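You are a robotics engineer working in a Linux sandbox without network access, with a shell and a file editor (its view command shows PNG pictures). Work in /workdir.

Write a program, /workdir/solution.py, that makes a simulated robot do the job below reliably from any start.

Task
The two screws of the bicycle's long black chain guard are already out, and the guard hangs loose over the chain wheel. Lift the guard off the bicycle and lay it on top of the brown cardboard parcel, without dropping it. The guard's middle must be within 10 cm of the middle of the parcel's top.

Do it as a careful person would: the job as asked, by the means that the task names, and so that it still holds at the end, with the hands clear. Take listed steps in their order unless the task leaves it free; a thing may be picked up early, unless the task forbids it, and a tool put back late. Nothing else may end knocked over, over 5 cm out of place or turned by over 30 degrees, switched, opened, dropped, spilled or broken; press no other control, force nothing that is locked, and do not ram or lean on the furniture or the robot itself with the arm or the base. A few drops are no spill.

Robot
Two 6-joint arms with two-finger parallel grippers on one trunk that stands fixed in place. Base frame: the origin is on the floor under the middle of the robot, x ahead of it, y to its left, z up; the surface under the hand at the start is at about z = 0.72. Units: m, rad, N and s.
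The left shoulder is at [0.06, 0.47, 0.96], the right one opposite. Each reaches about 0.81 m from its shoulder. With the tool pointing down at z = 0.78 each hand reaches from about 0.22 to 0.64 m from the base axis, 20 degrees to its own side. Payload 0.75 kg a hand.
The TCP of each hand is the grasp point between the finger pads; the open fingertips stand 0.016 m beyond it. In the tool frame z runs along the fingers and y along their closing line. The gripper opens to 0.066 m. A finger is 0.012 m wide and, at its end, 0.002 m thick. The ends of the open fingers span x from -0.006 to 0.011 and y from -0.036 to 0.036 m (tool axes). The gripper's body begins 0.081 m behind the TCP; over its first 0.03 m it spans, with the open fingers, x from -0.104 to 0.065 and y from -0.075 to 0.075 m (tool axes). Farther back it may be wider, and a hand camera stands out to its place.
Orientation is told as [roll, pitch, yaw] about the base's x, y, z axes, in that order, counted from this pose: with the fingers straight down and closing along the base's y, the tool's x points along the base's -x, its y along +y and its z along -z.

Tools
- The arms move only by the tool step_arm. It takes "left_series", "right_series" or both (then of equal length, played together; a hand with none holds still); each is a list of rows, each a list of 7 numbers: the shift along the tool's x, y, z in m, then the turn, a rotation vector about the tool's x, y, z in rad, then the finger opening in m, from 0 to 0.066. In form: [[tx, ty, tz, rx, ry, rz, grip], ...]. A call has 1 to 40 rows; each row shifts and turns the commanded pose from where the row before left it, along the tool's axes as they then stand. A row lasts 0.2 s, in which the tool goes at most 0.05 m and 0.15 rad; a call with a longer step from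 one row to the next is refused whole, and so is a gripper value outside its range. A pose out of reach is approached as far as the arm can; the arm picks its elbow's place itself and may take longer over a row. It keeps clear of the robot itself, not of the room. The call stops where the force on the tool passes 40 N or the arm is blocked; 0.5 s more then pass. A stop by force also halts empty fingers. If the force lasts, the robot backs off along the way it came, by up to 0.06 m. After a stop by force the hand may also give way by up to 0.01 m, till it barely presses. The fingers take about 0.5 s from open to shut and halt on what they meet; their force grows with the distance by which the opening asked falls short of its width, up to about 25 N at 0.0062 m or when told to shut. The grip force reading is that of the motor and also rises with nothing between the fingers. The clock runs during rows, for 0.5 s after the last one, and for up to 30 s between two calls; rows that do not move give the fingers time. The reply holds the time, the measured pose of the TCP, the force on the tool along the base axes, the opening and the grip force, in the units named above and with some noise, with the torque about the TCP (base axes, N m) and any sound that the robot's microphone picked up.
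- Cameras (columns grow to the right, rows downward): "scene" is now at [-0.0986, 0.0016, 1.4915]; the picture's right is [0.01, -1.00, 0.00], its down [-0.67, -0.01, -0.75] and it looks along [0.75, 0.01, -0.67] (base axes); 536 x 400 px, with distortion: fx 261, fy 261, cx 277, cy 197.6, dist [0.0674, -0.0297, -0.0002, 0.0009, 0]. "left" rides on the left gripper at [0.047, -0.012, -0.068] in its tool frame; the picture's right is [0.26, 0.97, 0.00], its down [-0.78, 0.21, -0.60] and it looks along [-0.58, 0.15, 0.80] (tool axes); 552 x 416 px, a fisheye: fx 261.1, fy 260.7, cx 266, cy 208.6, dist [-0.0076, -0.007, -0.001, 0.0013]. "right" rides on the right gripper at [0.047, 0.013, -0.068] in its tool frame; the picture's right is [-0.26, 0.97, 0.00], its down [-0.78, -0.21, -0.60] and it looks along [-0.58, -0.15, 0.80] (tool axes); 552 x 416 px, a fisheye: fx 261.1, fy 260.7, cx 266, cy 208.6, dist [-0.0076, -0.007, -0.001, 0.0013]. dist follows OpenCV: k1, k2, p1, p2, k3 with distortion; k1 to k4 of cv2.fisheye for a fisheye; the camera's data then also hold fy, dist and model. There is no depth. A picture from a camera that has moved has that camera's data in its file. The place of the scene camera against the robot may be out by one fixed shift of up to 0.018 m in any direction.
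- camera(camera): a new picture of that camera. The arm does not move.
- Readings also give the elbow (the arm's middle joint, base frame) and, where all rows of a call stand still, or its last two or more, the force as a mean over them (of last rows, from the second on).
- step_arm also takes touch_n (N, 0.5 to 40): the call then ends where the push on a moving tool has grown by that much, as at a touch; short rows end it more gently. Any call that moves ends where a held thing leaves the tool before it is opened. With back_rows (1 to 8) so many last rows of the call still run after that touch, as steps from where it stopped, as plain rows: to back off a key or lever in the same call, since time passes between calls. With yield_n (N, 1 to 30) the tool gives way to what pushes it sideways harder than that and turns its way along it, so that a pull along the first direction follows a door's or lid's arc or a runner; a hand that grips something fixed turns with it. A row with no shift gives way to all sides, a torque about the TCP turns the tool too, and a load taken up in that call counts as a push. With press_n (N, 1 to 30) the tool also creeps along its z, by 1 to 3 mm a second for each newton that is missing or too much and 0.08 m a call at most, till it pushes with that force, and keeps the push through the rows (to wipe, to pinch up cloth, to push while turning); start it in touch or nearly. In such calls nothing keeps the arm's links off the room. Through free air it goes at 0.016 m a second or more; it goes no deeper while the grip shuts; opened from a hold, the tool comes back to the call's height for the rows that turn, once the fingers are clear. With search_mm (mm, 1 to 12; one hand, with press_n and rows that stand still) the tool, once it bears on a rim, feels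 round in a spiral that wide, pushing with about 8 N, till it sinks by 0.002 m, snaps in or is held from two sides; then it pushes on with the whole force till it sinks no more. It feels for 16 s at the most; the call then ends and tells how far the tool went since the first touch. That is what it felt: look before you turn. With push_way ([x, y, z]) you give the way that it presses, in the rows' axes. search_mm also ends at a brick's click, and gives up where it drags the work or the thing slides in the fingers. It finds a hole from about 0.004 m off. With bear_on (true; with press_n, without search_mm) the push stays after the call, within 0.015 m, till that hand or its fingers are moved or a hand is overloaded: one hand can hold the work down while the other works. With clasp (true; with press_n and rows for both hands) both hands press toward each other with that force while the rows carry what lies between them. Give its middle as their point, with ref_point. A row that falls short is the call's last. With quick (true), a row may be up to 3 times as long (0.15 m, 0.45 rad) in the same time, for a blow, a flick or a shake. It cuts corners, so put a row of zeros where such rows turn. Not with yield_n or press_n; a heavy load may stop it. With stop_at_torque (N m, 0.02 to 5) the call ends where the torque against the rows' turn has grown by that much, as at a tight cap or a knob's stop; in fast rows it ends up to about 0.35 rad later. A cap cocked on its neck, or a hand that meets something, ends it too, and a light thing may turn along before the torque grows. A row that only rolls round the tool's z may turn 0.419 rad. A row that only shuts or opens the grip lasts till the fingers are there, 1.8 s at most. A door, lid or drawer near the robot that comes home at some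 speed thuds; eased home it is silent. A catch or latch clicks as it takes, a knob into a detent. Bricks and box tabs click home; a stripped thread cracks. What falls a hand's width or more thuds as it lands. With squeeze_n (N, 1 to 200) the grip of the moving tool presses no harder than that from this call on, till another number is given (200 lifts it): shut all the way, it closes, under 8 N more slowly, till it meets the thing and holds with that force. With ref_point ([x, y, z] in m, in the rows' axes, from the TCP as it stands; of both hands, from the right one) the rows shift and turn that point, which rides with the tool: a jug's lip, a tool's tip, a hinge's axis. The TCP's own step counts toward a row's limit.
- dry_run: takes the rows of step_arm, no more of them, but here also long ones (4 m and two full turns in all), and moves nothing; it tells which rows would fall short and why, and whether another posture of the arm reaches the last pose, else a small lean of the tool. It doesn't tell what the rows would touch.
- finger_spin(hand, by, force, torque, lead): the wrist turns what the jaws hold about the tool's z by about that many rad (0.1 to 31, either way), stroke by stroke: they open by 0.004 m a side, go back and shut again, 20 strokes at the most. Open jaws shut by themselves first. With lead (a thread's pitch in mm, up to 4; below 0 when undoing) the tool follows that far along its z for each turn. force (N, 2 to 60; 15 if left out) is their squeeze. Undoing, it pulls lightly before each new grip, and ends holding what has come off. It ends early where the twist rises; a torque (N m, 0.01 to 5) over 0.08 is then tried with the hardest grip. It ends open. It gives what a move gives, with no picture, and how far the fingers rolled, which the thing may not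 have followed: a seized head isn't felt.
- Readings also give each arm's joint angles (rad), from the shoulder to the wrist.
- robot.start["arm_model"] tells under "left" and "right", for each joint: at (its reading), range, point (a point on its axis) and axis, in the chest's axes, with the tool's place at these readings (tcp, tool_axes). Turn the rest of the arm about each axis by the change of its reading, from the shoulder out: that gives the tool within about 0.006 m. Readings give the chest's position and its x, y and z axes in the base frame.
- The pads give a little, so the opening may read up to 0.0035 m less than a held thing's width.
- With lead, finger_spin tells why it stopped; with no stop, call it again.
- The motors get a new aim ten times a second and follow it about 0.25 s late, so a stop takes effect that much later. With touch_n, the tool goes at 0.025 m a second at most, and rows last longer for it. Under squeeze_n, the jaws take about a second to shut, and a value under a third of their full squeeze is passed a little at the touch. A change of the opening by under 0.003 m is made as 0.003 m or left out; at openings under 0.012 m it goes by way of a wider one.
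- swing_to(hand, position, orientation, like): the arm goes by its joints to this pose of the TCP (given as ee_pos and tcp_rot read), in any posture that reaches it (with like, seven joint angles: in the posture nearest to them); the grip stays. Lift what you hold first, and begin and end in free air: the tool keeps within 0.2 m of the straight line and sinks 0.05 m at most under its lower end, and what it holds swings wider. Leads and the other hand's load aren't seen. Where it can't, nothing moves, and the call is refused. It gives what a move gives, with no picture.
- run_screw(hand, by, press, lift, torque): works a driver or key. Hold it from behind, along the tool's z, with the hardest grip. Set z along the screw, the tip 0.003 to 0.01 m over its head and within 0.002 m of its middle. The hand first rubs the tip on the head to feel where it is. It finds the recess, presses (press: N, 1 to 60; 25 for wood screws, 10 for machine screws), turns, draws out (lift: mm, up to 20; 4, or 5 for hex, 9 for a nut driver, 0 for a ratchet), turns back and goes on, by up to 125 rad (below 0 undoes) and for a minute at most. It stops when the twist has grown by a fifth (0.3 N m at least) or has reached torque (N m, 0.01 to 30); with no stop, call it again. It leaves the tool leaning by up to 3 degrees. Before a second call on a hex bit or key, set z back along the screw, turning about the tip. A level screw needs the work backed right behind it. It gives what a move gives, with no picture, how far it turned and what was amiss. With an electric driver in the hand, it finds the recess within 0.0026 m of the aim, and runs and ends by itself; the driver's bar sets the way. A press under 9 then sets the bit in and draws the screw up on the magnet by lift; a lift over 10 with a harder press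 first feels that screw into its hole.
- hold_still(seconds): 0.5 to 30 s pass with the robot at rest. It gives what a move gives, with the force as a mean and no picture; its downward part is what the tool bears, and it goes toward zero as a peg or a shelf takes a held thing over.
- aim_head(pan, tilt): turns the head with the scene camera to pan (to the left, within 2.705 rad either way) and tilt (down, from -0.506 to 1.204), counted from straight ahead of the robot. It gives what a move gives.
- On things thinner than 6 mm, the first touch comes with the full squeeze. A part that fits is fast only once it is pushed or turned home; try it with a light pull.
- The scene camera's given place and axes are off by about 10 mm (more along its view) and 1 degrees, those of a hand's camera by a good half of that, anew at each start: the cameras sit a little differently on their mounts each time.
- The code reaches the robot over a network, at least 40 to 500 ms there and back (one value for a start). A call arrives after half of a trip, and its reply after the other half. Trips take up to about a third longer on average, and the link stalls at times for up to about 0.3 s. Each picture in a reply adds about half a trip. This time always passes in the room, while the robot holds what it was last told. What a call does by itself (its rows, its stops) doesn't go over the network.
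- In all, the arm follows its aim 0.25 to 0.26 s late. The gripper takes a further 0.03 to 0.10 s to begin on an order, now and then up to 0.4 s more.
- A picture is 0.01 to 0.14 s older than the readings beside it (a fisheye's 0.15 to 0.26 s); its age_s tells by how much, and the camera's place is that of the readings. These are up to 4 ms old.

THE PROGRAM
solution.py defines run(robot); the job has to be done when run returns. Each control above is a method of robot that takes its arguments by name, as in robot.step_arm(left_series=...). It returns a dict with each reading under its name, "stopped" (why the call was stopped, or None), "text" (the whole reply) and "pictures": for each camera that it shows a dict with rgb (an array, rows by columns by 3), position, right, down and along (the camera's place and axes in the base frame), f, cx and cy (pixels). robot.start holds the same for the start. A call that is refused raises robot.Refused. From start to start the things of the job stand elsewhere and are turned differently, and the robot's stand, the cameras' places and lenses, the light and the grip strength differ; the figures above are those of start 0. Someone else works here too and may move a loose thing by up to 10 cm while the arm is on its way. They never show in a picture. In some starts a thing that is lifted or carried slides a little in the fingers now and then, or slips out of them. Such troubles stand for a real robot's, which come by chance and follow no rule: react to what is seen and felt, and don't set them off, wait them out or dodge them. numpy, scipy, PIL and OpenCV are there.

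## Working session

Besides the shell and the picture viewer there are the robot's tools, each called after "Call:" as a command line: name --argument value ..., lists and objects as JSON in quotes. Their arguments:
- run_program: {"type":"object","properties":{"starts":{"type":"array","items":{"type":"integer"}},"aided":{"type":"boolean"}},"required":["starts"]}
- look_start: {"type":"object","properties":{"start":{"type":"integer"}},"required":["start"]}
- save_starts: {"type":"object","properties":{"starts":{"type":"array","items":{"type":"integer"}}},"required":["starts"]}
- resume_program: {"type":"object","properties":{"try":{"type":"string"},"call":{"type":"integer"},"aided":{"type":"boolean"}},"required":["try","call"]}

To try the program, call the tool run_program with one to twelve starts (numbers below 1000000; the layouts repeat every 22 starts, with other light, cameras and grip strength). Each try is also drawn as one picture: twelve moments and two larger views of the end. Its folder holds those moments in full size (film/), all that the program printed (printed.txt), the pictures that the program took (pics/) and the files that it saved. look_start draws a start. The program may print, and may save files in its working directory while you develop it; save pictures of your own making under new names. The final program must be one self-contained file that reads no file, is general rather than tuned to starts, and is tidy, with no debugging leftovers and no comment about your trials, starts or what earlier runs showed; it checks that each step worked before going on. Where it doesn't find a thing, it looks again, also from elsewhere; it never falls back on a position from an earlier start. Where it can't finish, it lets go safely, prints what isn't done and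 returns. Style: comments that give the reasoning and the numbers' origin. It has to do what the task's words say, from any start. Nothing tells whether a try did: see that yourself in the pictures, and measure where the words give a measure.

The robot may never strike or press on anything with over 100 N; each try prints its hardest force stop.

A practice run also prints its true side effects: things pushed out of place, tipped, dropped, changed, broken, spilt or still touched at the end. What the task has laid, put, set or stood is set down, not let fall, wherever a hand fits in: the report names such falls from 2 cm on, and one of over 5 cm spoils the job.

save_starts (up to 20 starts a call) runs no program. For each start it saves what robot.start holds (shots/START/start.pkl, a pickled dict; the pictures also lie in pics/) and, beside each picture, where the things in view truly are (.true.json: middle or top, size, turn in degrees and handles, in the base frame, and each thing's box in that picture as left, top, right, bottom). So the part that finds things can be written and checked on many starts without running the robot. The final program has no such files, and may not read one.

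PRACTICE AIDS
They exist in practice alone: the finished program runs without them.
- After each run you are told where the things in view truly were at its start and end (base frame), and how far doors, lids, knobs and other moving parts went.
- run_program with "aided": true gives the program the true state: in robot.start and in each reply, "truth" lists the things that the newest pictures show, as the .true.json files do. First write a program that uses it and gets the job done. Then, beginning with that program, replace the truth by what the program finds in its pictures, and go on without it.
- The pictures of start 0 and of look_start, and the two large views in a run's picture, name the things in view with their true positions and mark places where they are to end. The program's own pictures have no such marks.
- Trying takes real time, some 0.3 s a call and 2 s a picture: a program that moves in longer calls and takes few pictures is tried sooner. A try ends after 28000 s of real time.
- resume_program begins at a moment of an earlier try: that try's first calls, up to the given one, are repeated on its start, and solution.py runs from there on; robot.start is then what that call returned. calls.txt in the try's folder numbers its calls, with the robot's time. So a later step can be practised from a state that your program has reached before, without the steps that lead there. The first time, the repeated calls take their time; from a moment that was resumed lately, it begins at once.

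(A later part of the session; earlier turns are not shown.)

View /workdir/runs/119_start1130/film.png

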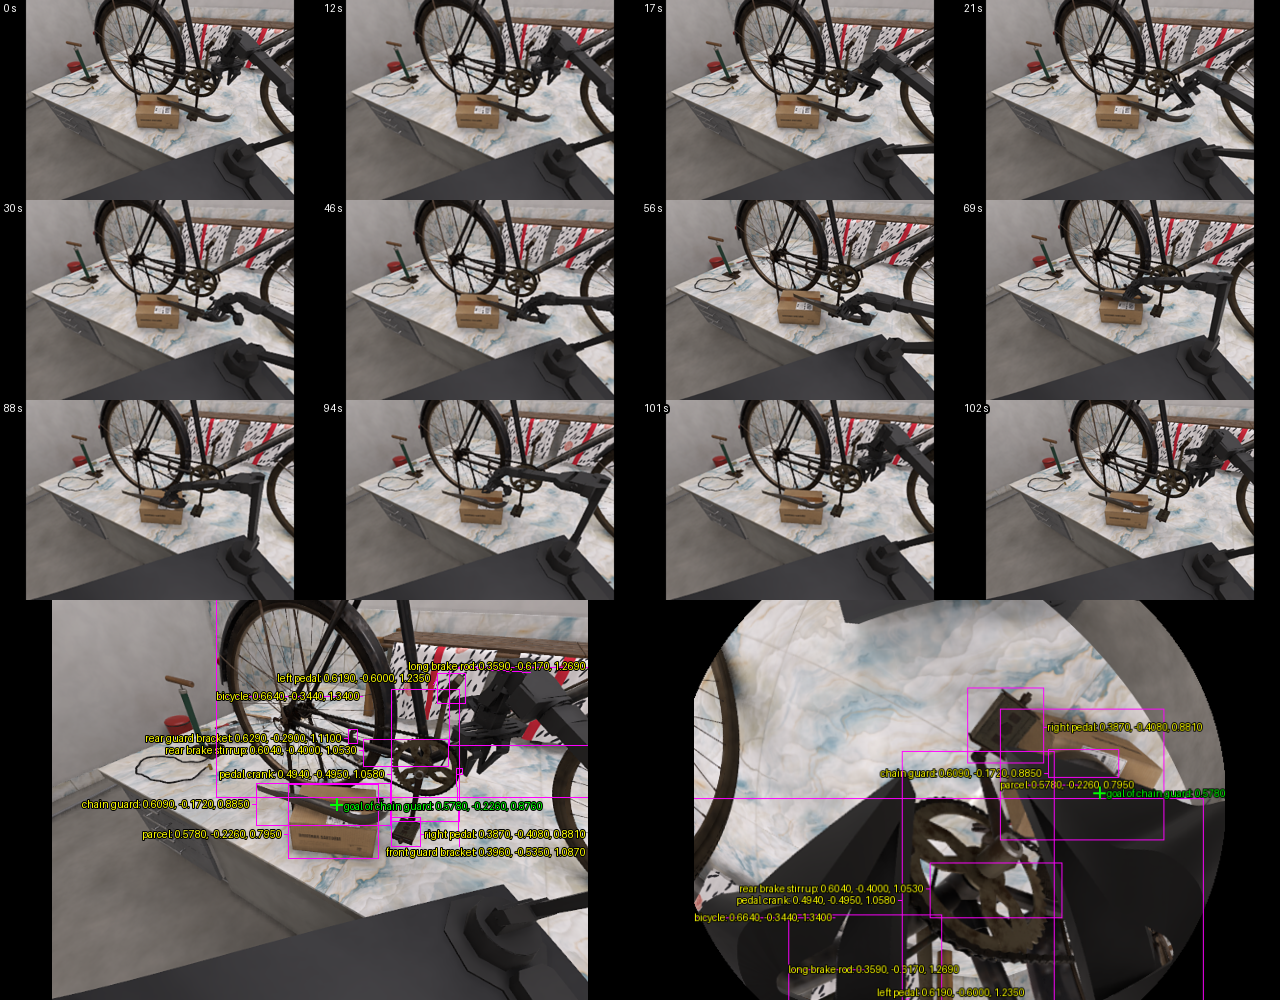

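```bash
cd /workdir; python3 -c "
import numpy as np
d={1122:((.451,-.062),(.441,-.056)),1123:((.39,-.283),(.374,-.302)),1124:((.503,-.067),(.486,-.033)),1125:((.551,-.103),(.534,-.097)),1126:((.489,-.088),(.456,-.118)),1127:((.424,-.18),(.402,-.173)),1128:((.482,-.115),(.466,-.122)),1129:((.659,-.162),(.685,-.166)),1130:((.609,-.172),(.578,-.226)),1131:((.603,-.07),(.556,-.077))}
for k,(a,b) in d.items(): print(k, round(1000*np.linalg.norm(np.subtract(a,b))))
"; for d in runs/119_*; do echo $d; cat $d/printed.txt; done
```

```text
1122 12
1123 25
1124 38
1125 18
1126 45
1127 23
1128 17
1129 26
1130 62
1131 48
runs/119_start1122
The guard lies on the parcel.
runs/119_start1123
The guard lies on the parcel.
runs/119_start1124
The guard lies on the parcel.
runs/119_start1125
The guard lies on the parcel.
runs/119_start1126
The guard lies on the parcel.
runs/119_start1127
The guard lies on the parcel.
runs/119_start1128
The guard lies on the parcel.
runs/119_start1129
The guard lies on the parcel.
runs/119_start1130
The guard lies on the parcel.
runs/119_start1131
The guard lies on the parcel.
```

```bash
cd /workdir; cat dev/p8_job.py
```

```text
# ---------------------------------------------------------------- the job

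class Job:
    """What is known of the scene, and the steps that change it."""

    HEAD = np.array([-0.1, 0, 1.49])        # about where the head camera is, however it is turned
    # How far a pose may be out (m, rad): as the head sees it, and as a hand camera last did.
    ROUGH, FINE = [0.018] * 3 + [0.05] * 3, [0.003] * 3 + [0.01] * 3
    # Room to leave on the way (m): the first covers the cameras' and the arm's 15 mm each.
    MARGINS = 0.033, 0.022, 0.012

    def __init__(self, robot):
        self.robot = robot
        self.hands = [Hand(robot, side) for side in HANDS]
        self.bicycle = self.parcel = self.guard = None
        self.crank = Bicycle.PEDAL
        self.holder = self.family = self.held = None    # who has the guard, how, and its pose there
        self.before = None                              # a picture with the guard still hanging
        self.tried = []                                 # the hand and posture of each earlier pick
        self.offset = np.zeros(3)                       # the head camera's error, once it is known

    def other(self, hand):
        return self.hands[hand is self.hands[0]]

    def load(self, hand):
        """Balls that cover the hand and what it holds, in the tool frame."""
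        balls = hand.arm.gripper(hand.width)
        return np.vstack([balls, GUARD.balls(self.held)]) if hand is self.holder else balls

    def bulk(self, hand):
        """Balls that cover the whole arm and what it holds, in the base frame."""
        return np.column_stack(hand.arm.balls(hand.q, self.load(hand)))

    def room(self, hand=None, parcel=True):
        """The obstacles for a hand; with no hand, only those that stay where they are."""
        balls = [BICYCLE.balls(self.bicycle, self.crank)]
        if hand:
            balls += [self.bulk(self.other(hand))] + ([] if self.holder else [GUARD.balls(self.guard)])
        return Room(np.vstack(balls), [PARCEL.box(self.parcel)] if parcel else [])

    def hangs(self):
        """Whether the guard is upright at the chain wheel."""
        there = inverse(self.bicycle @ Bicycle.HANGING) @ self.guard
        return not self.holder and np.linalg.norm(there[:3, 3]) < 0.08 and there[1, 1] > 0.8

    def laid(self):
        """Whether the guard lies on the parcel; 8 of the 10 cm allowed leave room for error."""
        there, eye = inverse(self.parcel) @ self.guard, apply(inverse(self.parcel), self.HEAD)
        # The head is least sure of distance, so the middle is taken 1 cm above the top instead.
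        middle = eye + (there[:3, 3] - eye) * (0.01 - eye[2]) / (there[2, 3] - eye[2])
        # Face up it slopes like a roof; face down it is level, unless something else props it up.
        settled = there[2, 2] > 0.8 or there[2, 2] < -0.96
        return np.linalg.norm(middle[:2]) < 0.08 and abs(there[2, 3]) < 0.045 and settled

    # ---- looking

    def overview(self, towards=None):
        """A head-camera picture with the robot itself masked."""
        if towards is not None:
            x, y, z = towards - self.HEAD
            tilt = np.clip(np.arctan2(-z, np.hypot(x, y)), -0.4, 1.1)       # within the neck's range
            self.robot.aim_head(pan=float(np.arctan2(y, x)), tilt=float(tilt))
        view = View(self.robot.camera(camera="scene")["pictures"]["scene"])
        view.place = shifted(view.place, self.offset)
        for hand in self.hands:
            view.hide_balls(self.bulk(hand) + [0, 0, 0, 0.015])
        plate = np.array([[x, y, 0.9] for x in (0.02, 0.17) for y in np.linspace(-0.58, 0.58, 9)])
        view.hide(plate, 3)
        return view

    def close_view(self, hand):
        """A hand-camera picture with the other arm masked, but not what that holds."""
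        view, other = hand.look(), self.other(hand)
        balls = np.column_stack(other.arm.balls(other.q, other.arm.gripper(other.width)))
        view.hide_balls(balls + [0, 0, 0, 0.004])
        return view

    def bicycle_moved(self, view):
        """Looks for the bicycle. Returns whether it is not where it was."""
        seen = find_bicycle(view, self.bicycle)
        if seen is self.bicycle:
            return False
        # No hand can be inside it, so the head errs at least by the shift that leaves both clear.
        errors = standing(*[np.linspace(-0.048, 0.048, 25)] * 2, [0])[:, None, :3, 3]
        balls = np.vstack([self.bulk(hand) for hand in self.hands])
        gaps = (Room(BICYCLE.balls(seen)).gap(balls[:, :3] - errors) - balls[:, 3]).min(1)
        error = errors[(np.linalg.norm(errors[:, 0], axis=1) + 10 * np.maximum(-0.004 - gaps, 0)).argmin(), 0]
        self.offset, view.place, seen = self.offset + error, shifted(view.place, error), shifted(seen, error)
        if self.guard is not None and self.hangs():
            self.guard = seen @ Bicycle.HANGING
        self.bicycle, self.before = seen, None
        return True

    def survey(self):
        """Finds the bicycle, the parcel and the loose guard, turning the head if need be."""
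        parcel, found = None, []
        first = None if self.guard is None else self.guard[:3, 3]
        for towards in (first, [0.55, 0, 0.9], [0.45, -0.4, 0.9], [0.45, 0.4, 0.9]):
            view = self.overview(None if towards is None else np.array(towards))
            self.bicycle_moved(view)
            parcel = find_parcel(view) if parcel is None else parcel
            if self.bicycle is not None and parcel is not None:
                found.append((*find_guard(view, self.bicycle, parcel, self.guard, self.before), view))
                view.fields.clear()         # the picture is kept, but its edge maps are large
                if found[-1][0] > 1.38:
                    break
        score, guard, view = max(found, key=lambda find: find[0], default=(0, None, None))
        if score < 1.15:
            raise Setback("the bicycle, the parcel or the guard is not to be seen")
        self.parcel, self.guard = parcel, guard
        DBG.survey(self, view, score)
        if self.hangs():
            self.before = view
        # A guard that has come down has quite likely turned the crank, so less proof is needed.
        self.crank = find_crank(view, self.bicycle, guard, self.crank, 0.9 if self.hangs() else 0.3)
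        DBG.say('crank', round(np.degrees(self.crank)))

    def correct_head(self, error, bicycle_error):
        """Shifts the head camera's place, and the bicycle that was found with it."""
        self.offset, self.bicycle = self.offset + error, shifted(self.bicycle, bicycle_error)
        if self.before is not None:
            self.before.place = shifted(self.before.place, error)

    def sight(self, hand, doubt, pivot):
        """Corrects the guard's pose by a hand-camera picture. Returns how far it was out."""
        view, hangs, start, fit = self.close_view(hand), self.hangs(), self.guard, align
        if not hangs and doubt is not self.FINE:
            if self.holder or start[2, 2] > -0.96:
                fit = partial(align_turned, axis=X)
            else:       # from above a roll looks like a change of height, but face down it lies level
                start = nudged(start, np.r_[0, 0, 0, start[2, 1], 0, 0], Guard.WEIGHT)
        # Off the bicycle it may look black, or mirror the ceiling's light.
        models = [LIT_GUARD] if hangs else [GUARD, SHINY_GUARD]
        seen, support = max((fit(view, model, start, doubt, pivot) for model in models), key=lambda f: f[1])
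        DBG.fit('see', hand, view, seen, support, 'lit' if hangs else 'guard')
        if support < (0.5 if doubt is self.FINE else 0.6):
            return np.inf
        error, self.guard = apply(seen, pivot) - apply(self.guard, pivot), seen
        if hangs:       # the hand's measure is good to millimetres, the head's to centimetres
            self.correct_head(error, apply(seen, pivot) - apply(self.bicycle @ Bicycle.HANGING, pivot))
        elif self.family is None:       # lying, half of the error is the head's fit and not its place
            self.correct_head(error / 2, error / 2)
        return np.linalg.norm(error)

    def check_grip(self):
        """Makes sure that the guard is still between the fingers."""
        if not self.holder.holds:
            self.holder = None
            raise Setback("the guard has left the hand")

    def check_hold(self):
        """Measures where the guard sits in the fingers."""
        hand = self.holder
        view = self.close_view(hand)
        self.guard = hand.tool @ self.held
        self.check_grip()
        # It can slide along the pads and swing about the closing line, but hardly otherwise.
        pivot, line = inverse(self.held)[:3, 3], np.abs(self.held[1, :3])
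        doubt = np.r_[0.005 - 0.003 * line, 0.035 + 0.08 * line]
        seen, support = align_turned(view, HELD_GUARD, self.guard, doubt, pivot, self.held[1, :3])
        DBG.fit('hold', hand, view, seen, support)
        if support > 0.55:
            self.guard, self.held = seen, inverse(hand.tool) @ seen

    # ---- moving

    def expect(self, stopped):
        """Makes sure that a move ran to its end."""
        if stopped:
            raise Setback("the arm stopped: " + stopped)

    def route(self, hand, joints):
        """A way round the obstacles to these joint angles, and paces that suit its width."""
        arm, room, load = hand.arm, self.room(hand), self.load(hand)
        for margin in () if np.isnan(joints).any() else self.MARGINS:
            way = find_way(arm, room, load, hand.q, joints, margin)
            if way is not None:
                most = Hand.STEADY if hand is self.holder else Hand.FAST
                gaps = room.clearance(arm, way[1:], load)
                return way[1:], np.interp(gaps, [0.015, 0.05], [Hand.SLOW, most])
        raise Setback("there is no free way for the arm")

    def travel(self, hand, joints, watchful=False):
        """Takes a hand to these joint angles; if watchful, with an eye on the bicycle."""
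        for attempt in range(4):
            start, (way, paces) = hand.tool, self.route(hand, joints)
            for leg in np.array_split(np.arange(len(way)), min(3, len(way)) if watchful else 1):
                stopped = hand.follow(way[leg], 1.5 * Hand.SLOW if attempt else paces[leg])
                if watchful and self.bicycle_moved(self.overview()):
                    raise Setback("the bicycle has been moved")
                if stopped:
                    break
            if not hand.dragged(stopped, start, attempt):
                break
        self.expect(stopped)

    def withdraw(self, hand):
        """Opens an empty hand, draws it back along its fingers and takes it out of the way."""
        if np.abs(hand.q - hand.home).max() > 0.1:
            if hand.opening == 0:
                hand.grip(self.family.opening)
            room, load = self.room(hand), self.load(hand)
            if room.clearance(hand.arm, hand.q, load) < 0.02:
                hand.slide(backed(hand.tool, 0.07), 2 * Hand.SLOW)
            costs = tight(room.clearance(hand.arm, Arm.RESTS, load), 0, 0.06)
            hand.home = Arm.RESTS[(costs + np.abs(Arm.RESTS[:, :2] - [0, -0.34]).sum(1) / 4).argmin()]
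            self.travel(hand, hand.home)

    def grasp(self, hand, family, number, doubt):
        """Closes in on the guard under the hand camera's eye and takes hold of it."""
        tool, (first, *later) = family.tools[number], family.looks[:, number]
        hand.grip(Hand.OPEN)        # so that the fingers hide least of the guard
        # The bicycle may be moved meanwhile, but false alarms must not use up every round.
        watchful = not self.holder and len(self.tried) < 4
        self.travel(hand, hand.arm.solve(self.guard @ first), watchful)
        for _ in range(4):
            out = self.sight(hand, doubt, tool[:3, 3])
            if out < 0.012:
                break
            doubt = doubt if np.isinf(out) else doubt * np.repeat([0.5, 1], 3)
            self.expect(hand.settle(backed(self.guard @ first, 0.02 * np.isinf(out))))
        else:
            raise Setback("the guard is not where the hand expected it")
        hand.opening = family.opening
        for look in later:
            if family is not EDGE and not self.holder:      # lying anywhere, it may have the parcel beside it
                self.travel(hand, hand.arm.solve(self.guard @ look))
            self.expect(hand.settle(self.guard @ look))
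            # Only beside the chain wheel is it so tight that each of these looks has to succeed.
            if self.sight(hand, self.FINE, tool[:3, 3]) > 0.012 and family is EDGE:
                raise Setback("the guard is not where the hand expected it")
        self.expect(hand.settle(self.guard @ tool))
        DBG.step(self, hand, self.guard @ tool, 'in ')
        hand.grip(0, 15 if self.hangs() else 200)
        DBG.say('shut', hand.width)
        if not family.widths[0] < hand.width < family.widths[1]:
            hand.grip(family.opening)
            raise Setback("the fingers missed the guard")
        self.holder, self.family, self.held = hand, family, family.held[number]

    def place(self, hand, family, held, width, start, haste=1):
        """The best way to lay the guard down from the posture `start`: (cost, tool pose)."""
        joints, costs = rate_places(hand.arm, self.room(parcel=False), self.parcel, family, held, width)
        costs = costs + haste * effort(start, joints)
        if not np.isfinite(costs).any():
            return np.inf, None
        return costs.min(), hand.arm.links(joints[costs.argmin()])[0]

    def relay(self, hand):
        """What it costs this hand to pass the guard on and have the other one lay it down."""
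        other = self.other(hand)
        return 1.8 + self.place(other, BELLY, BELLY.held[BELLY.costs.argmin()], 0.003, other.q)[0]

    def parcel_moved(self, by):
        """Looks at the parcel again. Returns whether it is more than `by` from where it was."""
        view = self.overview(self.parcel[:3, 3])
        seen = find_parcel(view)
        DBG.fit('parcel', None, view, seen if seen is not None else self.parcel, seen is not None, 'parcel')
        moved = seen is not None and np.linalg.norm(seen[:2, 3] - self.parcel[:2, 3]) > by
        if moved:
            self.parcel = seen
        return moved

    # ---- the steps

    def pick(self):
        """Takes the guard with the hand that does it best, the way to the parcel counted in."""
        options, hangs, room = [], self.hangs(), self.room()
        out = unhooking(self.guard, self.bicycle) if hangs else [0.03 * Z]
        relays = {hand: self.relay(hand) for hand in self.hands}
        for hand, family in product(self.hands, [EDGE] if hangs else [FLANGE, BELLY]):
            tools = self.guard @ family.tools
            joints = hand.arm.solve(tools)
            stages = np.stack([*self.guard @ family.looks, tools, *(shifted(tools, by) for by in out)])
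            costs = family.costs + 0.5 * effort(hand.q, joints)
            costs += rate_way_in(hand.arm, self.room(hand), stages, -0.008, 0.02)
            # A grasp that has failed before gives way to a different one.
            costs += sum(np.abs(joints - q).max(1) < 0.3 for earlier, q in self.tried if earlier is hand)
            if not hangs:       # the fingertips need room too; the head's centimetre is allowed for
                tips = apply(tools, [[0.003, side * family.opening / 2, 0.017] for side in (1, -1)])
                sunk = max(TABLE - apply(self.guard, GUARD.body)[:, 2].min(), 0)
                costs += tight(room.gap(tips).min(1) + sunk, -0.008, 0.005)
            # Grasps that differ in posture are weighed for as long as one could still win.
            while costs.min() + 0.5 < min((option[0] for option in options), default=np.inf):
                number = costs.argmin()
                later, _ = self.place(hand, family, family.held[number], 0.03, joints[number])
                options.append((costs[number] + 0.5 * min(later, relays[hand], 20), hand, family, number))
                costs[np.abs(joints - joints[number]).max(1) < 0.25] = np.inf
        if not options:
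            raise Setback("no hand can get at the guard")
        _, hand, family, number = min(options, key=lambda option: option[0])
        DBG.say('pick', hand.side, 'EFB'[[EDGE, FLANGE, BELLY].index(family)], number, np.round([o[0] for o in options], 1))
        self.tried.append((hand, hand.arm.solve(self.guard @ family.tools[number])))
        self.grasp(hand, family, number, self.ROUGH)
        if hangs:
            self.unhook(hand)
        else:
            self.lift(hand)

    def lift(self, hand):
        """Raises a guard that was lying: straight up, or aslant where that gains room."""
        self.expect(hand.slide(shifted(hand.tool, 0.03 * Z), Hand.SLOW))
        goals = shifted(hand.tool, [[x, y, 0.03] for x, y in product((0, -0.06, 0.06), repeat=2)])
        gaps = self.room(hand).clearance(hand.arm, hand.arm.solve(goals), self.load(hand))
        self.expect(hand.slide(goals[np.minimum(gaps, 0.035).argmax()], 2 * Hand.SLOW))

    def square_up(self, hand):
        """Rolls the hand until the fingers lie flat on the guard. Returns the tool's pose then.

        Gripped askew, the guard jams between the crank and the chain wheel.
        """
        start = hand.tool
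        for angle in np.radians([8, 12, 16, 19, 22, 25]):
            # The inner finger rolls over the chain, some 23 mm above the rim.
            goal = pose(about(self.guard[:3, 0], -angle) @ start[:3, :3],
                        start[:3, 3] - 0.023 * angle * self.bicycle[:3, 1])
            hand.slide(goal, Hand.SLOW)
            DBG.step(self, hand, goal, hand.reply['stopped'])
            if hand.width < 0.032:
                break
        return goal

    def heave(self, hand, goal):
        """Raises the guard to a pose, aiming higher while friction holds it back.

        The soft arm follows sideways more readily than upward: if it went on outward too early,
        it would drag the guard against the crank and turn that.
        """
        for extra in 0, 0.012:
            self.check_grip()
            stopped = hand.slide(shifted(goal, extra * Z), Hand.SLOW)
            DBG.step(self, hand, goal, stopped)
            if hand.tool[2, 3] > goal[2, 3] - 0.009:
                break
        return stopped

    def unhook(self, hand):
        """Lifts the guard off the bicycle."""
        grasped, steps = hand.tool, unhooking(self.guard, self.bicycle)
        if inverse(self.held)[0, 3] < 0.09:
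            way = shifted(grasped, steps)
            raised = way[0]
            hand.settle(raised, 0.008)      # in the light grip it pivots about its nose
            DBG.step(self, hand, raised, hand.reply['stopped'])
            hand.grip(0)
        else:                               # so near the nose there is no lever for that
            hand.grip(0)
            raised = self.square_up(hand)
            way = shifted(raised, steps[1:] - 0.6 * steps[0])
        for more in np.outer([0, 0.008], self.bicycle[:3, 0] + Z):
            for goal in way:
                stopped = self.heave(hand, shifted(goal, more))
            # Held by the bicycle it sits askew in the fingers; once free, they shut to its 30 mm.
            if not stopped and hand.width < 0.034:
                return
        for goal in raised, grasped:
            hand.slide(goal, Hand.SLOW)
        self.holder = None
        raise Setback("the guard did not come free")

    def hand_over(self):
        """Passes the guard in mid-air to the other hand, which takes it by the belly."""
        giver, taker, family = self.holder, self.other(self.holder), self.family
        cost, joints, number = best_meeting(giver, taker, self.room(), self.bicycle, self.held)
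        if np.isinf(cost):
            raise Setback("the hands cannot meet")
        DBG.say('meet', round(cost, 1), number, np.round(giver.arm.links(joints)[0] @ self.held, 2)[:3].T.tolist())
        self.travel(giver, joints)
        self.check_hold()
        # Each hand is up to 6 degrees and 25 mm from where it is read.
        self.grasp(taker, BELLY, number, [0.02] * 3 + [0.11] * 3)
        giver.grip(family.opening)
        self.expect(giver.slide(backed(giver.tool, 0.07), 2 * Hand.SLOW))
        self.check_hold()
        self.withdraw(giver)

    def carry(self):
        """Brings the guard over the parcel; the other hand takes over if it does that far better."""
        hand = self.holder
        cost, goal = self.place(hand, self.family, self.held, hand.width, hand.q)
        DBG.say('cost', round(cost, 1))
        if self.family is not BELLY and cost > self.relay(hand):
            self.hand_over()
            return self.carry()
        if goal is None:
            raise Setback("the parcel is out of reach")
        DBG.place(self, goal, cost)
        self.travel(hand, hand.arm.solve(shifted(goal, HOVER * Z)))

    def lay(self):
        """Carries the guard over the parcel, sets it down and slips the fingers out."""
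        self.check_hold()
        self.parcel_moved(by=0)
        for _ in range(3):
            self.carry()
            if not self.parcel_moved(by=0.025):     # a hand that half hides it can shift the fit by 2 cm
                break
        hand = self.holder
        self.check_hold()
        _, goal = self.place(hand, self.family, self.held, hand.width, hand.q, haste=4)
        if goal is None:
            raise Setback("the parcel is out of reach")
        DBG.place(self, goal, _)
        self.travel(hand, hand.arm.solve(shifted(goal, 0.04 * Z)))
        self.expect(hand.settle(shifted(goal, 0.025 * Z)))
        stopped = hand.slide(shifted(goal, -0.004 * Z), Hand.SLOW)      # a little low, so that it bears
        DBG.step(self, hand, goal, stopped)
        if stopped and hand.tool[2, 3] > goal[2, 3] + 0.015:            # let go there, it would fall
            raise Setback("the guard did not come down on the parcel")
        self.let_go(hand)

    def let_go(self, hand):
        """Slips the fingers out; the hand rises only when the guard has stayed behind."""
        self.guard, self.holder, hand.opening = hand.tool @ self.held, None, self.family.release
        opened, tipped, clear = leaving(hand.tool, self.family, hand.width)
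        out = clear[:3, 3] - tipped[:3, 3]
        hand.slide(opened, Hand.SLOW)
        for lower in (0, 0.004, 0.008, 0.012):
            hand.slide(shifted(tipped, -lower * Z), Hand.SLOW)
            DBG.step(self, hand, tipped, hand.reply['stopped'])
            hand.slide(shifted(hand.tool, out), Hand.SLOW)
            DBG.step(self, hand, clear, hand.reply['stopped'])
            view = self.close_view(hand)
            seen, support = align(view, HELD_GUARD, shifted(self.guard, out),
                                  [0.008] * 3 + [0.12, 0.06, 0.06], inverse(self.held)[:3, 3])
            pads = [[0.003, side * hand.width / 2, z] for side in (1, -1) for z in (-0.01, 0, 0.01)]
            gap = cKDTree(apply(seen, GUARD.sheet[:, 0])).query(apply(hand.tool, pads))[0].min()
            DBG.fit('left', hand, view, seen, support)
            DBG.say('gap', round(gap, 3))
            if support < 0.6 or gap > 0.009:        # the picture shows no guard lying on a pad
                break
        hand.slide(shifted(hand.tool, 0.08 * Z), Hand.STEADY)
        DBG.step(self, hand, hand.tool, None)

    def advance(self):
        """One round from whatever state things are in. Returns whether the job is done."""
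        if self.bicycle is not None:
            self.bicycle_moved(self.overview())
        for hand in self.hands:
            if hand is not self.holder:
                self.withdraw(hand)
        if not self.holder:
            self.survey()
            if self.laid():
                return True
            self.pick()
        self.lay()
        return False

    def give_up(self):
        """Lowers a guard that is still held until it meets something, lets go and draws back."""
        hand, self.holder = self.holder, None
        if hand:
            depths = np.arange(0, hand.tool[2, 3] - TABLE, 0.01)
            hand.send(shifted(hand.aim, -np.outer(depths, Z)), touch_n=15)
            self.guard = hand.tool @ self.held
        for hand in self.hands:
            self.withdraw(hand)


def run(robot):
    """Does the job, or lets go safely and prints what is not done."""
    job = Job(robot)
    for _ in range(10):     # the job takes two rounds, and a guard that slips out up to three more
        try:
            if job.advance():
                print("The guard lies on the parcel.")
                return
        except (Setback, robot.Refused) as why:
            print("Setback:", why)
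            DBG.say("SETBACK", why)
    try:
        job.give_up()
    except (Setback, robot.Refused) as why:
        print("A hand stays where it is:", why)
    print("Not done: the guard was not seen lying on the parcel.")
```

```bash
cd /workdir; ls runs/117_start1115 runs/117_start1115/pics | head -80; cat runs/117_start1115/printed.txt; head -c 7000 runs/117_start1115/calls.txt
```

```text
runs/117_start1115:
calls.txt
film
film.png
pics
printed.txt
solution.py

runs/117_start1115/pics:
000_left.json
000_left.png
000_right.json
000_right.png
000_scene.json
000_scene.png
001_scene.json
001_scene.png
005_scene.json
005_scene.png
007_scene.json
007_scene.png
009_scene.json
009_scene.png
011_left.json
011_left.png
016_left.json
016_left.png
021_left.json
021_left.png
026_left.json
026_left.png
035_scene.json
035_scene.png
042_scene.json
042_scene.png
046_scene.json
046_scene.png
048_scene.json
048_scene.png
050_scene.json
050_scene.png
052_left.json
052_left.png
056_left.json
056_left.png
060_left.json
060_left.png
064_left.json
064_left.png
074_scene.json
074_scene.png
080_scene.json
080_scene.png
084_scene.json
084_scene.png
086_scene.json
086_scene.png
088_scene.json
088_scene.png
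090_left.json
090_left.png
094_left.json
094_left.png
098_left.json
098_left.png
107_scene.json
107_scene.png
113_scene.json
113_scene.png
118_left.json
118_left.png
123_left.json
123_left.png
126_left.json
126_left.png
141_left.json
141_left.png
143_scene.json
143_scene.png
147_scene.json
Setback: the guard has left the hand
Setback: the guard has left the hand
Setback: the guard has left the hand
The guard lies on the parcel.
1 2.0 s camera
2 7.0 s step_arm
3 9.8 s step_arm
4 10.0 s camera
5 12.6 s step_arm
6 12.8 s camera
7 15.2 s step_arm
8 15.5 s camera
9 17.0 s hold_still
10 17.2 s camera
11 20.4 s step_arm
12 21.5 s step_arm
13 22.7 s hold_still
14 22.9 s camera
15 28.1 s step_arm
16 29.2 s step_arm
17 30.5 s hold_still
18 30.7 s camera
19 33.4 s step_arm
20 34.5 s step_arm
21 35.8 s hold_still
22 36.0 s camera
23 38.5 s step_arm
24 39.7 s step_arm
25 42.2 s step_arm
26 44.5 s step_arm
27 46.9 s step_arm
28 48.4 s step_arm
29 48.6 s camera
30 50.9 s step_arm
31 53.8 s step_arm
32 59.3 s step_arm
33 60.7 s aim_head
34 60.9 s camera
35 64.6 s step_arm
36 66.8 s step_arm
37 67.0 s camera
38 69.4 s step_arm
39 69.6 s camera
40 72.0 s step_arm
41 72.2 s camera
42 73.8 s hold_still
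43 74.0 s camera
44 76.8 s step_arm
45 78.0 s hold_still
46 78.2 s camera
47 83.1 s step_arm
48 84.3 s hold_still
49 84.6 s camera
50 87.5 s step_arm
51 88.8 s hold_still
52 89.0 s camera
53 91.5 s step_arm
54 92.7 s step_arm
55 93.8 s step_arm
56 96.3 s step_arm
57 98.6 s step_arm
58 101.0 s step_arm
59 102.5 s step_arm
60 102.7 s camera
61 104.9 s step_arm
62 107.9 s step_arm
63 112.9 s step_arm
64 114.2 s aim_head
65 114.4 s camera
66 118.7 s step_arm
67 121.0 s step_arm
68 121.2 s camera
69 123.9 s step_arm
70 124.1 s camera
71 126.5 s step_arm
72 126.8 s camera
73 128.3 s hold_still
74 128.5 s camera
75 133.9 s step_arm
76 135.1 s hold_still
77 135.3 s camera
78 138.1 s step_arm
79 139.2 s step_arm
80 140.4 s hold_still
81 140.7 s camera
82 143.2 s step_arm
83 144.3 s step_arm
84 146.7 s step_arm
85 149.0 s step_arm
86 151.6 s step_arm
87 153.1 s step_arm
88 153.3 s camera
89 156.0 s step_arm
90 158.9 s step_arm
91 164.4 s step_arm
92 165.6 s aim_head
93 165.8 s camera
94 170.5 s step_arm
95 175.1 s step_arm
96 176.3 s hold_still
97 176.5 s camera
98 181.8 s step_arm
99 183.2 s step_arm
100 184.4 s hold_still
101 184.6 s camera
102 187.5 s step_arm
103 188.8 s hold_still
104 189.0 s camera
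105 191.5 s step_arm
106 194.0 s step_arm
107 196.3 s step_arm
108 197.9 s step_arm
109 199.4 s step_arm
110 200.7 s step_arm
111 202.2 s step_arm
112 204.7 s step_arm
113 206.2 s step_arm
114 208.1 s step_arm
115 210.2 s step_arm
116 211.4 s hold_still
117 211.7 s camera
118 213.7 s aim_head
119 213.9 s camera
120 225.2 s step_arm
121 226.4 s aim_head
122 226.6 s camera
123 228.6 s hold_still
124 228.8 s camera
125 235.1 s step_arm
126 236.7 s step_arm
127 238.8 s step_arm
128 240.5 s step_arm
129 245.8 s step_arm
130 248.3 s step_arm
131 249.6 s hold_still
132 249.8 s camera
133 252.9 s step_arm
134 253.1 s camera
135 260.8 s step_arm
136 262.1 s aim_head
137 262.3 s camera
```

```bash
cd /workdir; head -c 5000 runs/109_start500/dbg.txt; echo ------; head -c 2500 runs/118_start1115/dbg.txt; cat dev/p6_hand.py
```

```text
[0] survey [ 568  297 1022] [396  71] s2.00 z-0.29 cr221
pick left E 41 [1.5 1.6 1.6 1.8 2.1 1.9]
[1] see 0.85 17,113,93
[2] see 0.86 43,111,103
[3] see 0.80 43,97,27
[4] see 0.77 45,68,14
 in [-1  1  1] [0 0 0] w58
#23 grip
shut 0.039
 [-1 -2 -2] [1 0 0] w35
 [-1 -2  1] [-1  0  0] w34
  ! t43 n5 row 2 : the held thing left the tool;  e15 p[ 524  245 1126] q[0.45, 0.01, 1.57, 0.02, 0.69, -0.95] f[ 4 -2  3]
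 stopped in row 2 (left hand): the held thing left the tool; [ 4 14  3] [-2 -1  1] w0
SETBACK the guard has left the hand
[5] survey [ 553  264 1019] [385  41] s2.00 z-0.25 cr221
pick left E 39 [1.6 1.7 2.  2.3 2.1]
[6] see 0.89 58,104,110
[7] see 0.77 50,99,28
[8] see 0.76 44,64,15
 in [ 0 -2  7] [ 0 -1  0] w57
#54 grip
shut 0.0414
 [-2 -4 -3] [0 1 0] w32
 [-11 -10   2] [-1  1 -1] w12
  ! t92 n4 row 3  F e29 p[ 518  232 1109] q[0.47, 0.08, 1.49, 0.02, 0.84, -0.94] f[-10   1  10]
 [ 4  2 -1] [0 0 0] w0
SETBACK the guard has left the hand
[9] survey [ 556  265 1016] [387  43] s2.00 z-0.25 cr221
pick left E 43 [1.7 2.  2.3 2.2 2.7]
[10] see 0.85 37,100,109
[11] see 0.78 37,98,27
[12] see 0.78 40,67,14
 in [-1 -2  6] [ 0 -1  0] w58
#86 grip
shut 0.0402
 [-2 -3 -1] [ 1  0 -1] w37
 [-2 -4  1] [ 0  0 -1] w36
 [1 4 4] [-1  0  1] w30
 [2 1 0] [0 0 1] w30
 [0 0 0] [0 0 0] w30
 [1 1 4] [0 0 0] w30
 [-2  2  1] [0 0 0] w30
#96 lay
[13] hold 0.84 44,59,0 z5,-100,7
[14] parcel 1.00 [0.386 0.044 0.87 ] tilt0
cost 2.0
place c2.0 at[ 0  0 18] roll155 yaw-152
[15] parcel 1.00 [0.384 0.045 0.87 ] tilt0
[16] hold 0.80 44,59,0 z3,-100,7
place c1.2 at[ 0  0 18] roll155 yaw-152
 [ 1 -2 -1] [0 0 0] w29
 [ 1 -2  9] [ 0 -1 -1] w66
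 [ 3 -1  6] [ 0 -1 -1] w66
[17] left 0.34 40,53,-9
gap 0.028
 [0 0 0] [0 0 0] w66
[18] survey [388  61 889] [386  44] s1.69 z-1.00 cr221
------
[0] survey [ 585  283 1022] [488  56] s2.00 z-0.28 cr221
crank 221
pick left E 46 [1.8 2.  1.8 1.8 2.9 2.1]
[1] see 0.85 -4,109,68
[2] see 0.85 14,103,106
[3] see 0.81 26,90,29
[4] see 0.81 37,65,14
 in [0 0 0] [0 0 0] w58
#22 grip
shut 0.0403
 [-6 -8  7] [-1 -1 -1] w36
 [-5 -7  6] [-1  0 -1] w35
 [ 3  7 -7] [1 1 1] w35
 [5 4 4] [ 0 -1  1] w31
 [3 4 3] [ 0 -1  1] w31
 [1 1 1] [0 0 0] w31
 [-2  1  0] [0 0 0] w31
#33 lay
[5] hold 0.65 42,60,2 z37,-93,4
[6] parcel 1.00 [0.455 0.039 0.87 ] tilt0
cost 2.3
place c2.3 at[ 0  0 18] roll155 yaw148
[7] parcel 1.00 [0.455 0.041 0.87 ] tilt0
[8] hold 0.89 43,62,2 z33,-94,4
place c1.3 at[ 0  0 18] roll155 yaw148
 [ 1 -2 13] [-1 -1  0] w31
 [ 0  0 10] [-1 -1  0] w66
 [ 1  2 10] [-1 -1  0] w66
[9] left 0.37 35,43,2
gap 0.025
 [0 0 0] [0 0 0] w66
[10] survey [427  32 889] [455  39] s1.72 z-1.00 cr221
crank 221


# ---------------------------------------------------------------- moving a hand

class Setback(Exception):
    """A step did not work out; the job looks again and goes on from what it then sees."""


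class Hand:
    """One arm with its gripper and camera, moved by joint paths that are sent as tool rows."""

    # Friction lets each joint's command swing this far (rad) before the joint turns back;
    # measured in free air. At the shoulder that is 2 cm at the tool, so it is fed forward.
    PLAY = np.array([0.004, 0.036, 0.011, 0.003, 0.006, 0.003])
    FAST, STEADY, SLOW = 0.035, 0.02, 0.005     # m per row: empty, carrying, near things
    OPEN = 0.066

    def __init__(self, robot, side):
        self.robot, self.side, self.arm = robot, side, Arm(side)
        self.read(robot.start)
        self.aim, self.opening, self.home = self.tool, self.width, self.q
        self.bias, self.slack = np.zeros(6), np.zeros(6)
        # The camera sits up to 18 mm off its stated place; the fingers in view show where.
        view = View(robot.start["pictures"][side])
        self.stated = view.place = inverse(self.tool) @ view.place
        doubt = [0.007, 0.006, 0.008] + [0.006] * 3
        fingers, support = align(view, Fingers(self.width), np.eye(4), doubt, view.eye, (12, 8, 5, 3, 2))
        self.mount = inverse(fingers) @ self.stated if support > 0.5 else self.stated

    def read(self, reply):
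        """Takes this hand's readings from a reply."""
        turned = Rotation.from_euler("xyz", reply[self.side + "_tcp_rot"]).as_matrix()
        self.tool = pose(turned @ DOWN, reply[self.side + "_ee_pos"])
        self.q = np.delete(np.array(reply[self.side + "_joint angles"], float), 2)   # 2 is a dummy
        self.width, self.reply = reply[self.side + "_grip_width"], reply

    @property
    def holds(self):
        """Whether the shut fingers have anything between them; the bare plate reads 2.7 mm."""
        return self.opening == 0 and self.width > 0.0012

    def send(self, aims, **options):
        """Commands these tool poses, a row each. Returns why the robot stopped, or None."""
        rows, at = [], self.aim
        for aim in aims:
            step = inverse(at) @ aim
            spin, shift = turn_of(step[:3, :3]), step[:3, 3]
            # A row may go 0.05 m and 0.15 rad, and a call may have 40 rows.
            parts = int(max(np.linalg.norm(shift) / 0.049, np.linalg.norm(spin) / 0.149)) + 1
            rows += [[*map(float, shift @ turn(spin * i / parts) / parts), *map(float, spin / parts),
                      float(self.opening)] for i in range(parts)]
            at = aim
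        for first in range(0, len(rows), 40):
            self.read(self.robot.step_arm(**{self.side + "_series": rows[first:first + 40]}, **options))
            if self.reply["stopped"]:
                # A stop makes the measured pose the commanded one.
                self.aim, self.bias, self.slack = self.tool, np.zeros(6), np.zeros(6)
                return self.reply["stopped"]
            if "out of reach" in self.reply["text"]:
                # A row that falls short ends the call too, and the command stays where it got to.
                self.aim = self.arm.links(self.q + self.bias + self.slack)[0]
                return "it fell short"
        self.aim = at
        return None

    def follow(self, corners, pace):
        """Runs a joint path from here, easing in and out. Returns why it stopped, or None.

        `pace` is one for the whole path, or one for the leg up to each corner.
        """
        legs = [between(a, b, 0.01) for a, b in zip([self.q, *corners], corners)]
        path, paces = np.vstack(legs), np.repeat(np.broadcast_to(pace, len(legs)), [len(leg) for leg in legs])
        tools = self.arm.links(path)[0]
        spins = Rotation.from_matrix(np.swapaxes(tools[:-1, :3, :3], 1, 2) @ tools[1:, :3, :3]).magnitude()
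        # A turn counts as the sweep of the guard's ends, 0.25 m from the fingers.
        steps = np.maximum(np.linalg.norm(np.diff(tools[:, :3, 3], axis=0), axis=1), 0.25 * spins)
        run = np.r_[0, np.cumsum(steps / paces[1:] + 1e-9)]
        ticks = np.arange(int(run[-1]) + 2 + 2 * (steps.sum() > 0.04))
        speed = np.minimum(np.minimum(ticks + 1, ticks[::-1] + 1) / 3, 1)
        marks = np.cumsum(speed) * run[-1] / speed.sum()
        aims, last = [], self.q
        for q in np.column_stack([np.interp(marks, run, joint) for joint in path.T]):
            sense = np.clip((q - last) / 0.002, -1, 1)
            self.slack = np.clip(self.slack + sense * self.PLAY, -self.PLAY / 2, self.PLAY / 2)
            aims.append(self.arm.links(q + self.bias + self.slack)[0])
            last = q
        stopped = self.send(aims)
        if not stopped:
            # What is left is sag under the load. The cap is worth 11 N with the arm stretched
            # and 25 N with it folded (the shoulder yields about 0.01 rad per N m).
            self.bias = np.clip(self.bias + 0.8 * (last - self.q), -0.07, 0.07)
        return stopped

    def slide(self, goal, pace):
        """Moves the tool straight to a pose. Returns why it stopped, or None."""
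        for attempt in range(4):
            start, step = self.tool, inverse(self.tool) @ goal
            shares = np.linspace(0, 1, int(np.linalg.norm(step[:3, 3]) / 0.02) + 2)[1:, None]
            steps = shares * np.r_[step[:3, 3], turn_of(step[:3, :3])]
            way = self.arm.solve(nudged(start, steps, np.zeros(3)))
            if np.isnan(way).any() or np.abs(np.diff([self.q, *way], axis=0)).max() > 1.0:
                return "out of reach"
            stopped = self.follow(way, self.SLOW / 2 if attempt else pace)
            if not self.dragged(stopped, start, attempt):
                break
        return stopped

    def dragged(self, stopped, start, attempt):
        """Whether a stop may be due to friction, which alone reads as up to 40 N in some postures.

        If so, a slower attempt gets farther; against an obstacle it does not.
        """
        gained = np.linalg.norm(self.tool[:3, 3] - start[:3, 3])
        return bool(stopped) and "force" in stopped and (attempt == 0 or gained > 0.004)

    def settle(self, goal, within=0.002):
        """Like slide, and repeated for as long as that brings the readings nearer."""
        before = np.inf
        while True:
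            stopped = self.slide(goal, self.SLOW)
            short = np.linalg.norm(self.tool[:3, 3] - goal[:3, 3])
            if stopped or not within < short < 0.75 * before:
                return stopped
            before = short

    def grip(self, opening, squeeze=200):
        """Opens or shuts the fingers; four still rows (0.8 s) give them time."""
        self.opening = opening
        return self.send([self.aim] * 4, squeeze_n=squeeze)

    def look(self):
        """A hand-camera picture, placed by the calibrated mount, with the fingers masked."""
        self.read(self.robot.hold_still(seconds=0.5))       # the picture is up to 0.26 s old
        view = View(self.robot.camera(camera=self.side)["pictures"][self.side])
        view.place = self.tool @ self.mount
        for part in Fingers(self.width).hulls():
            view.hide(apply(self.tool, part), 5)
        return view
```

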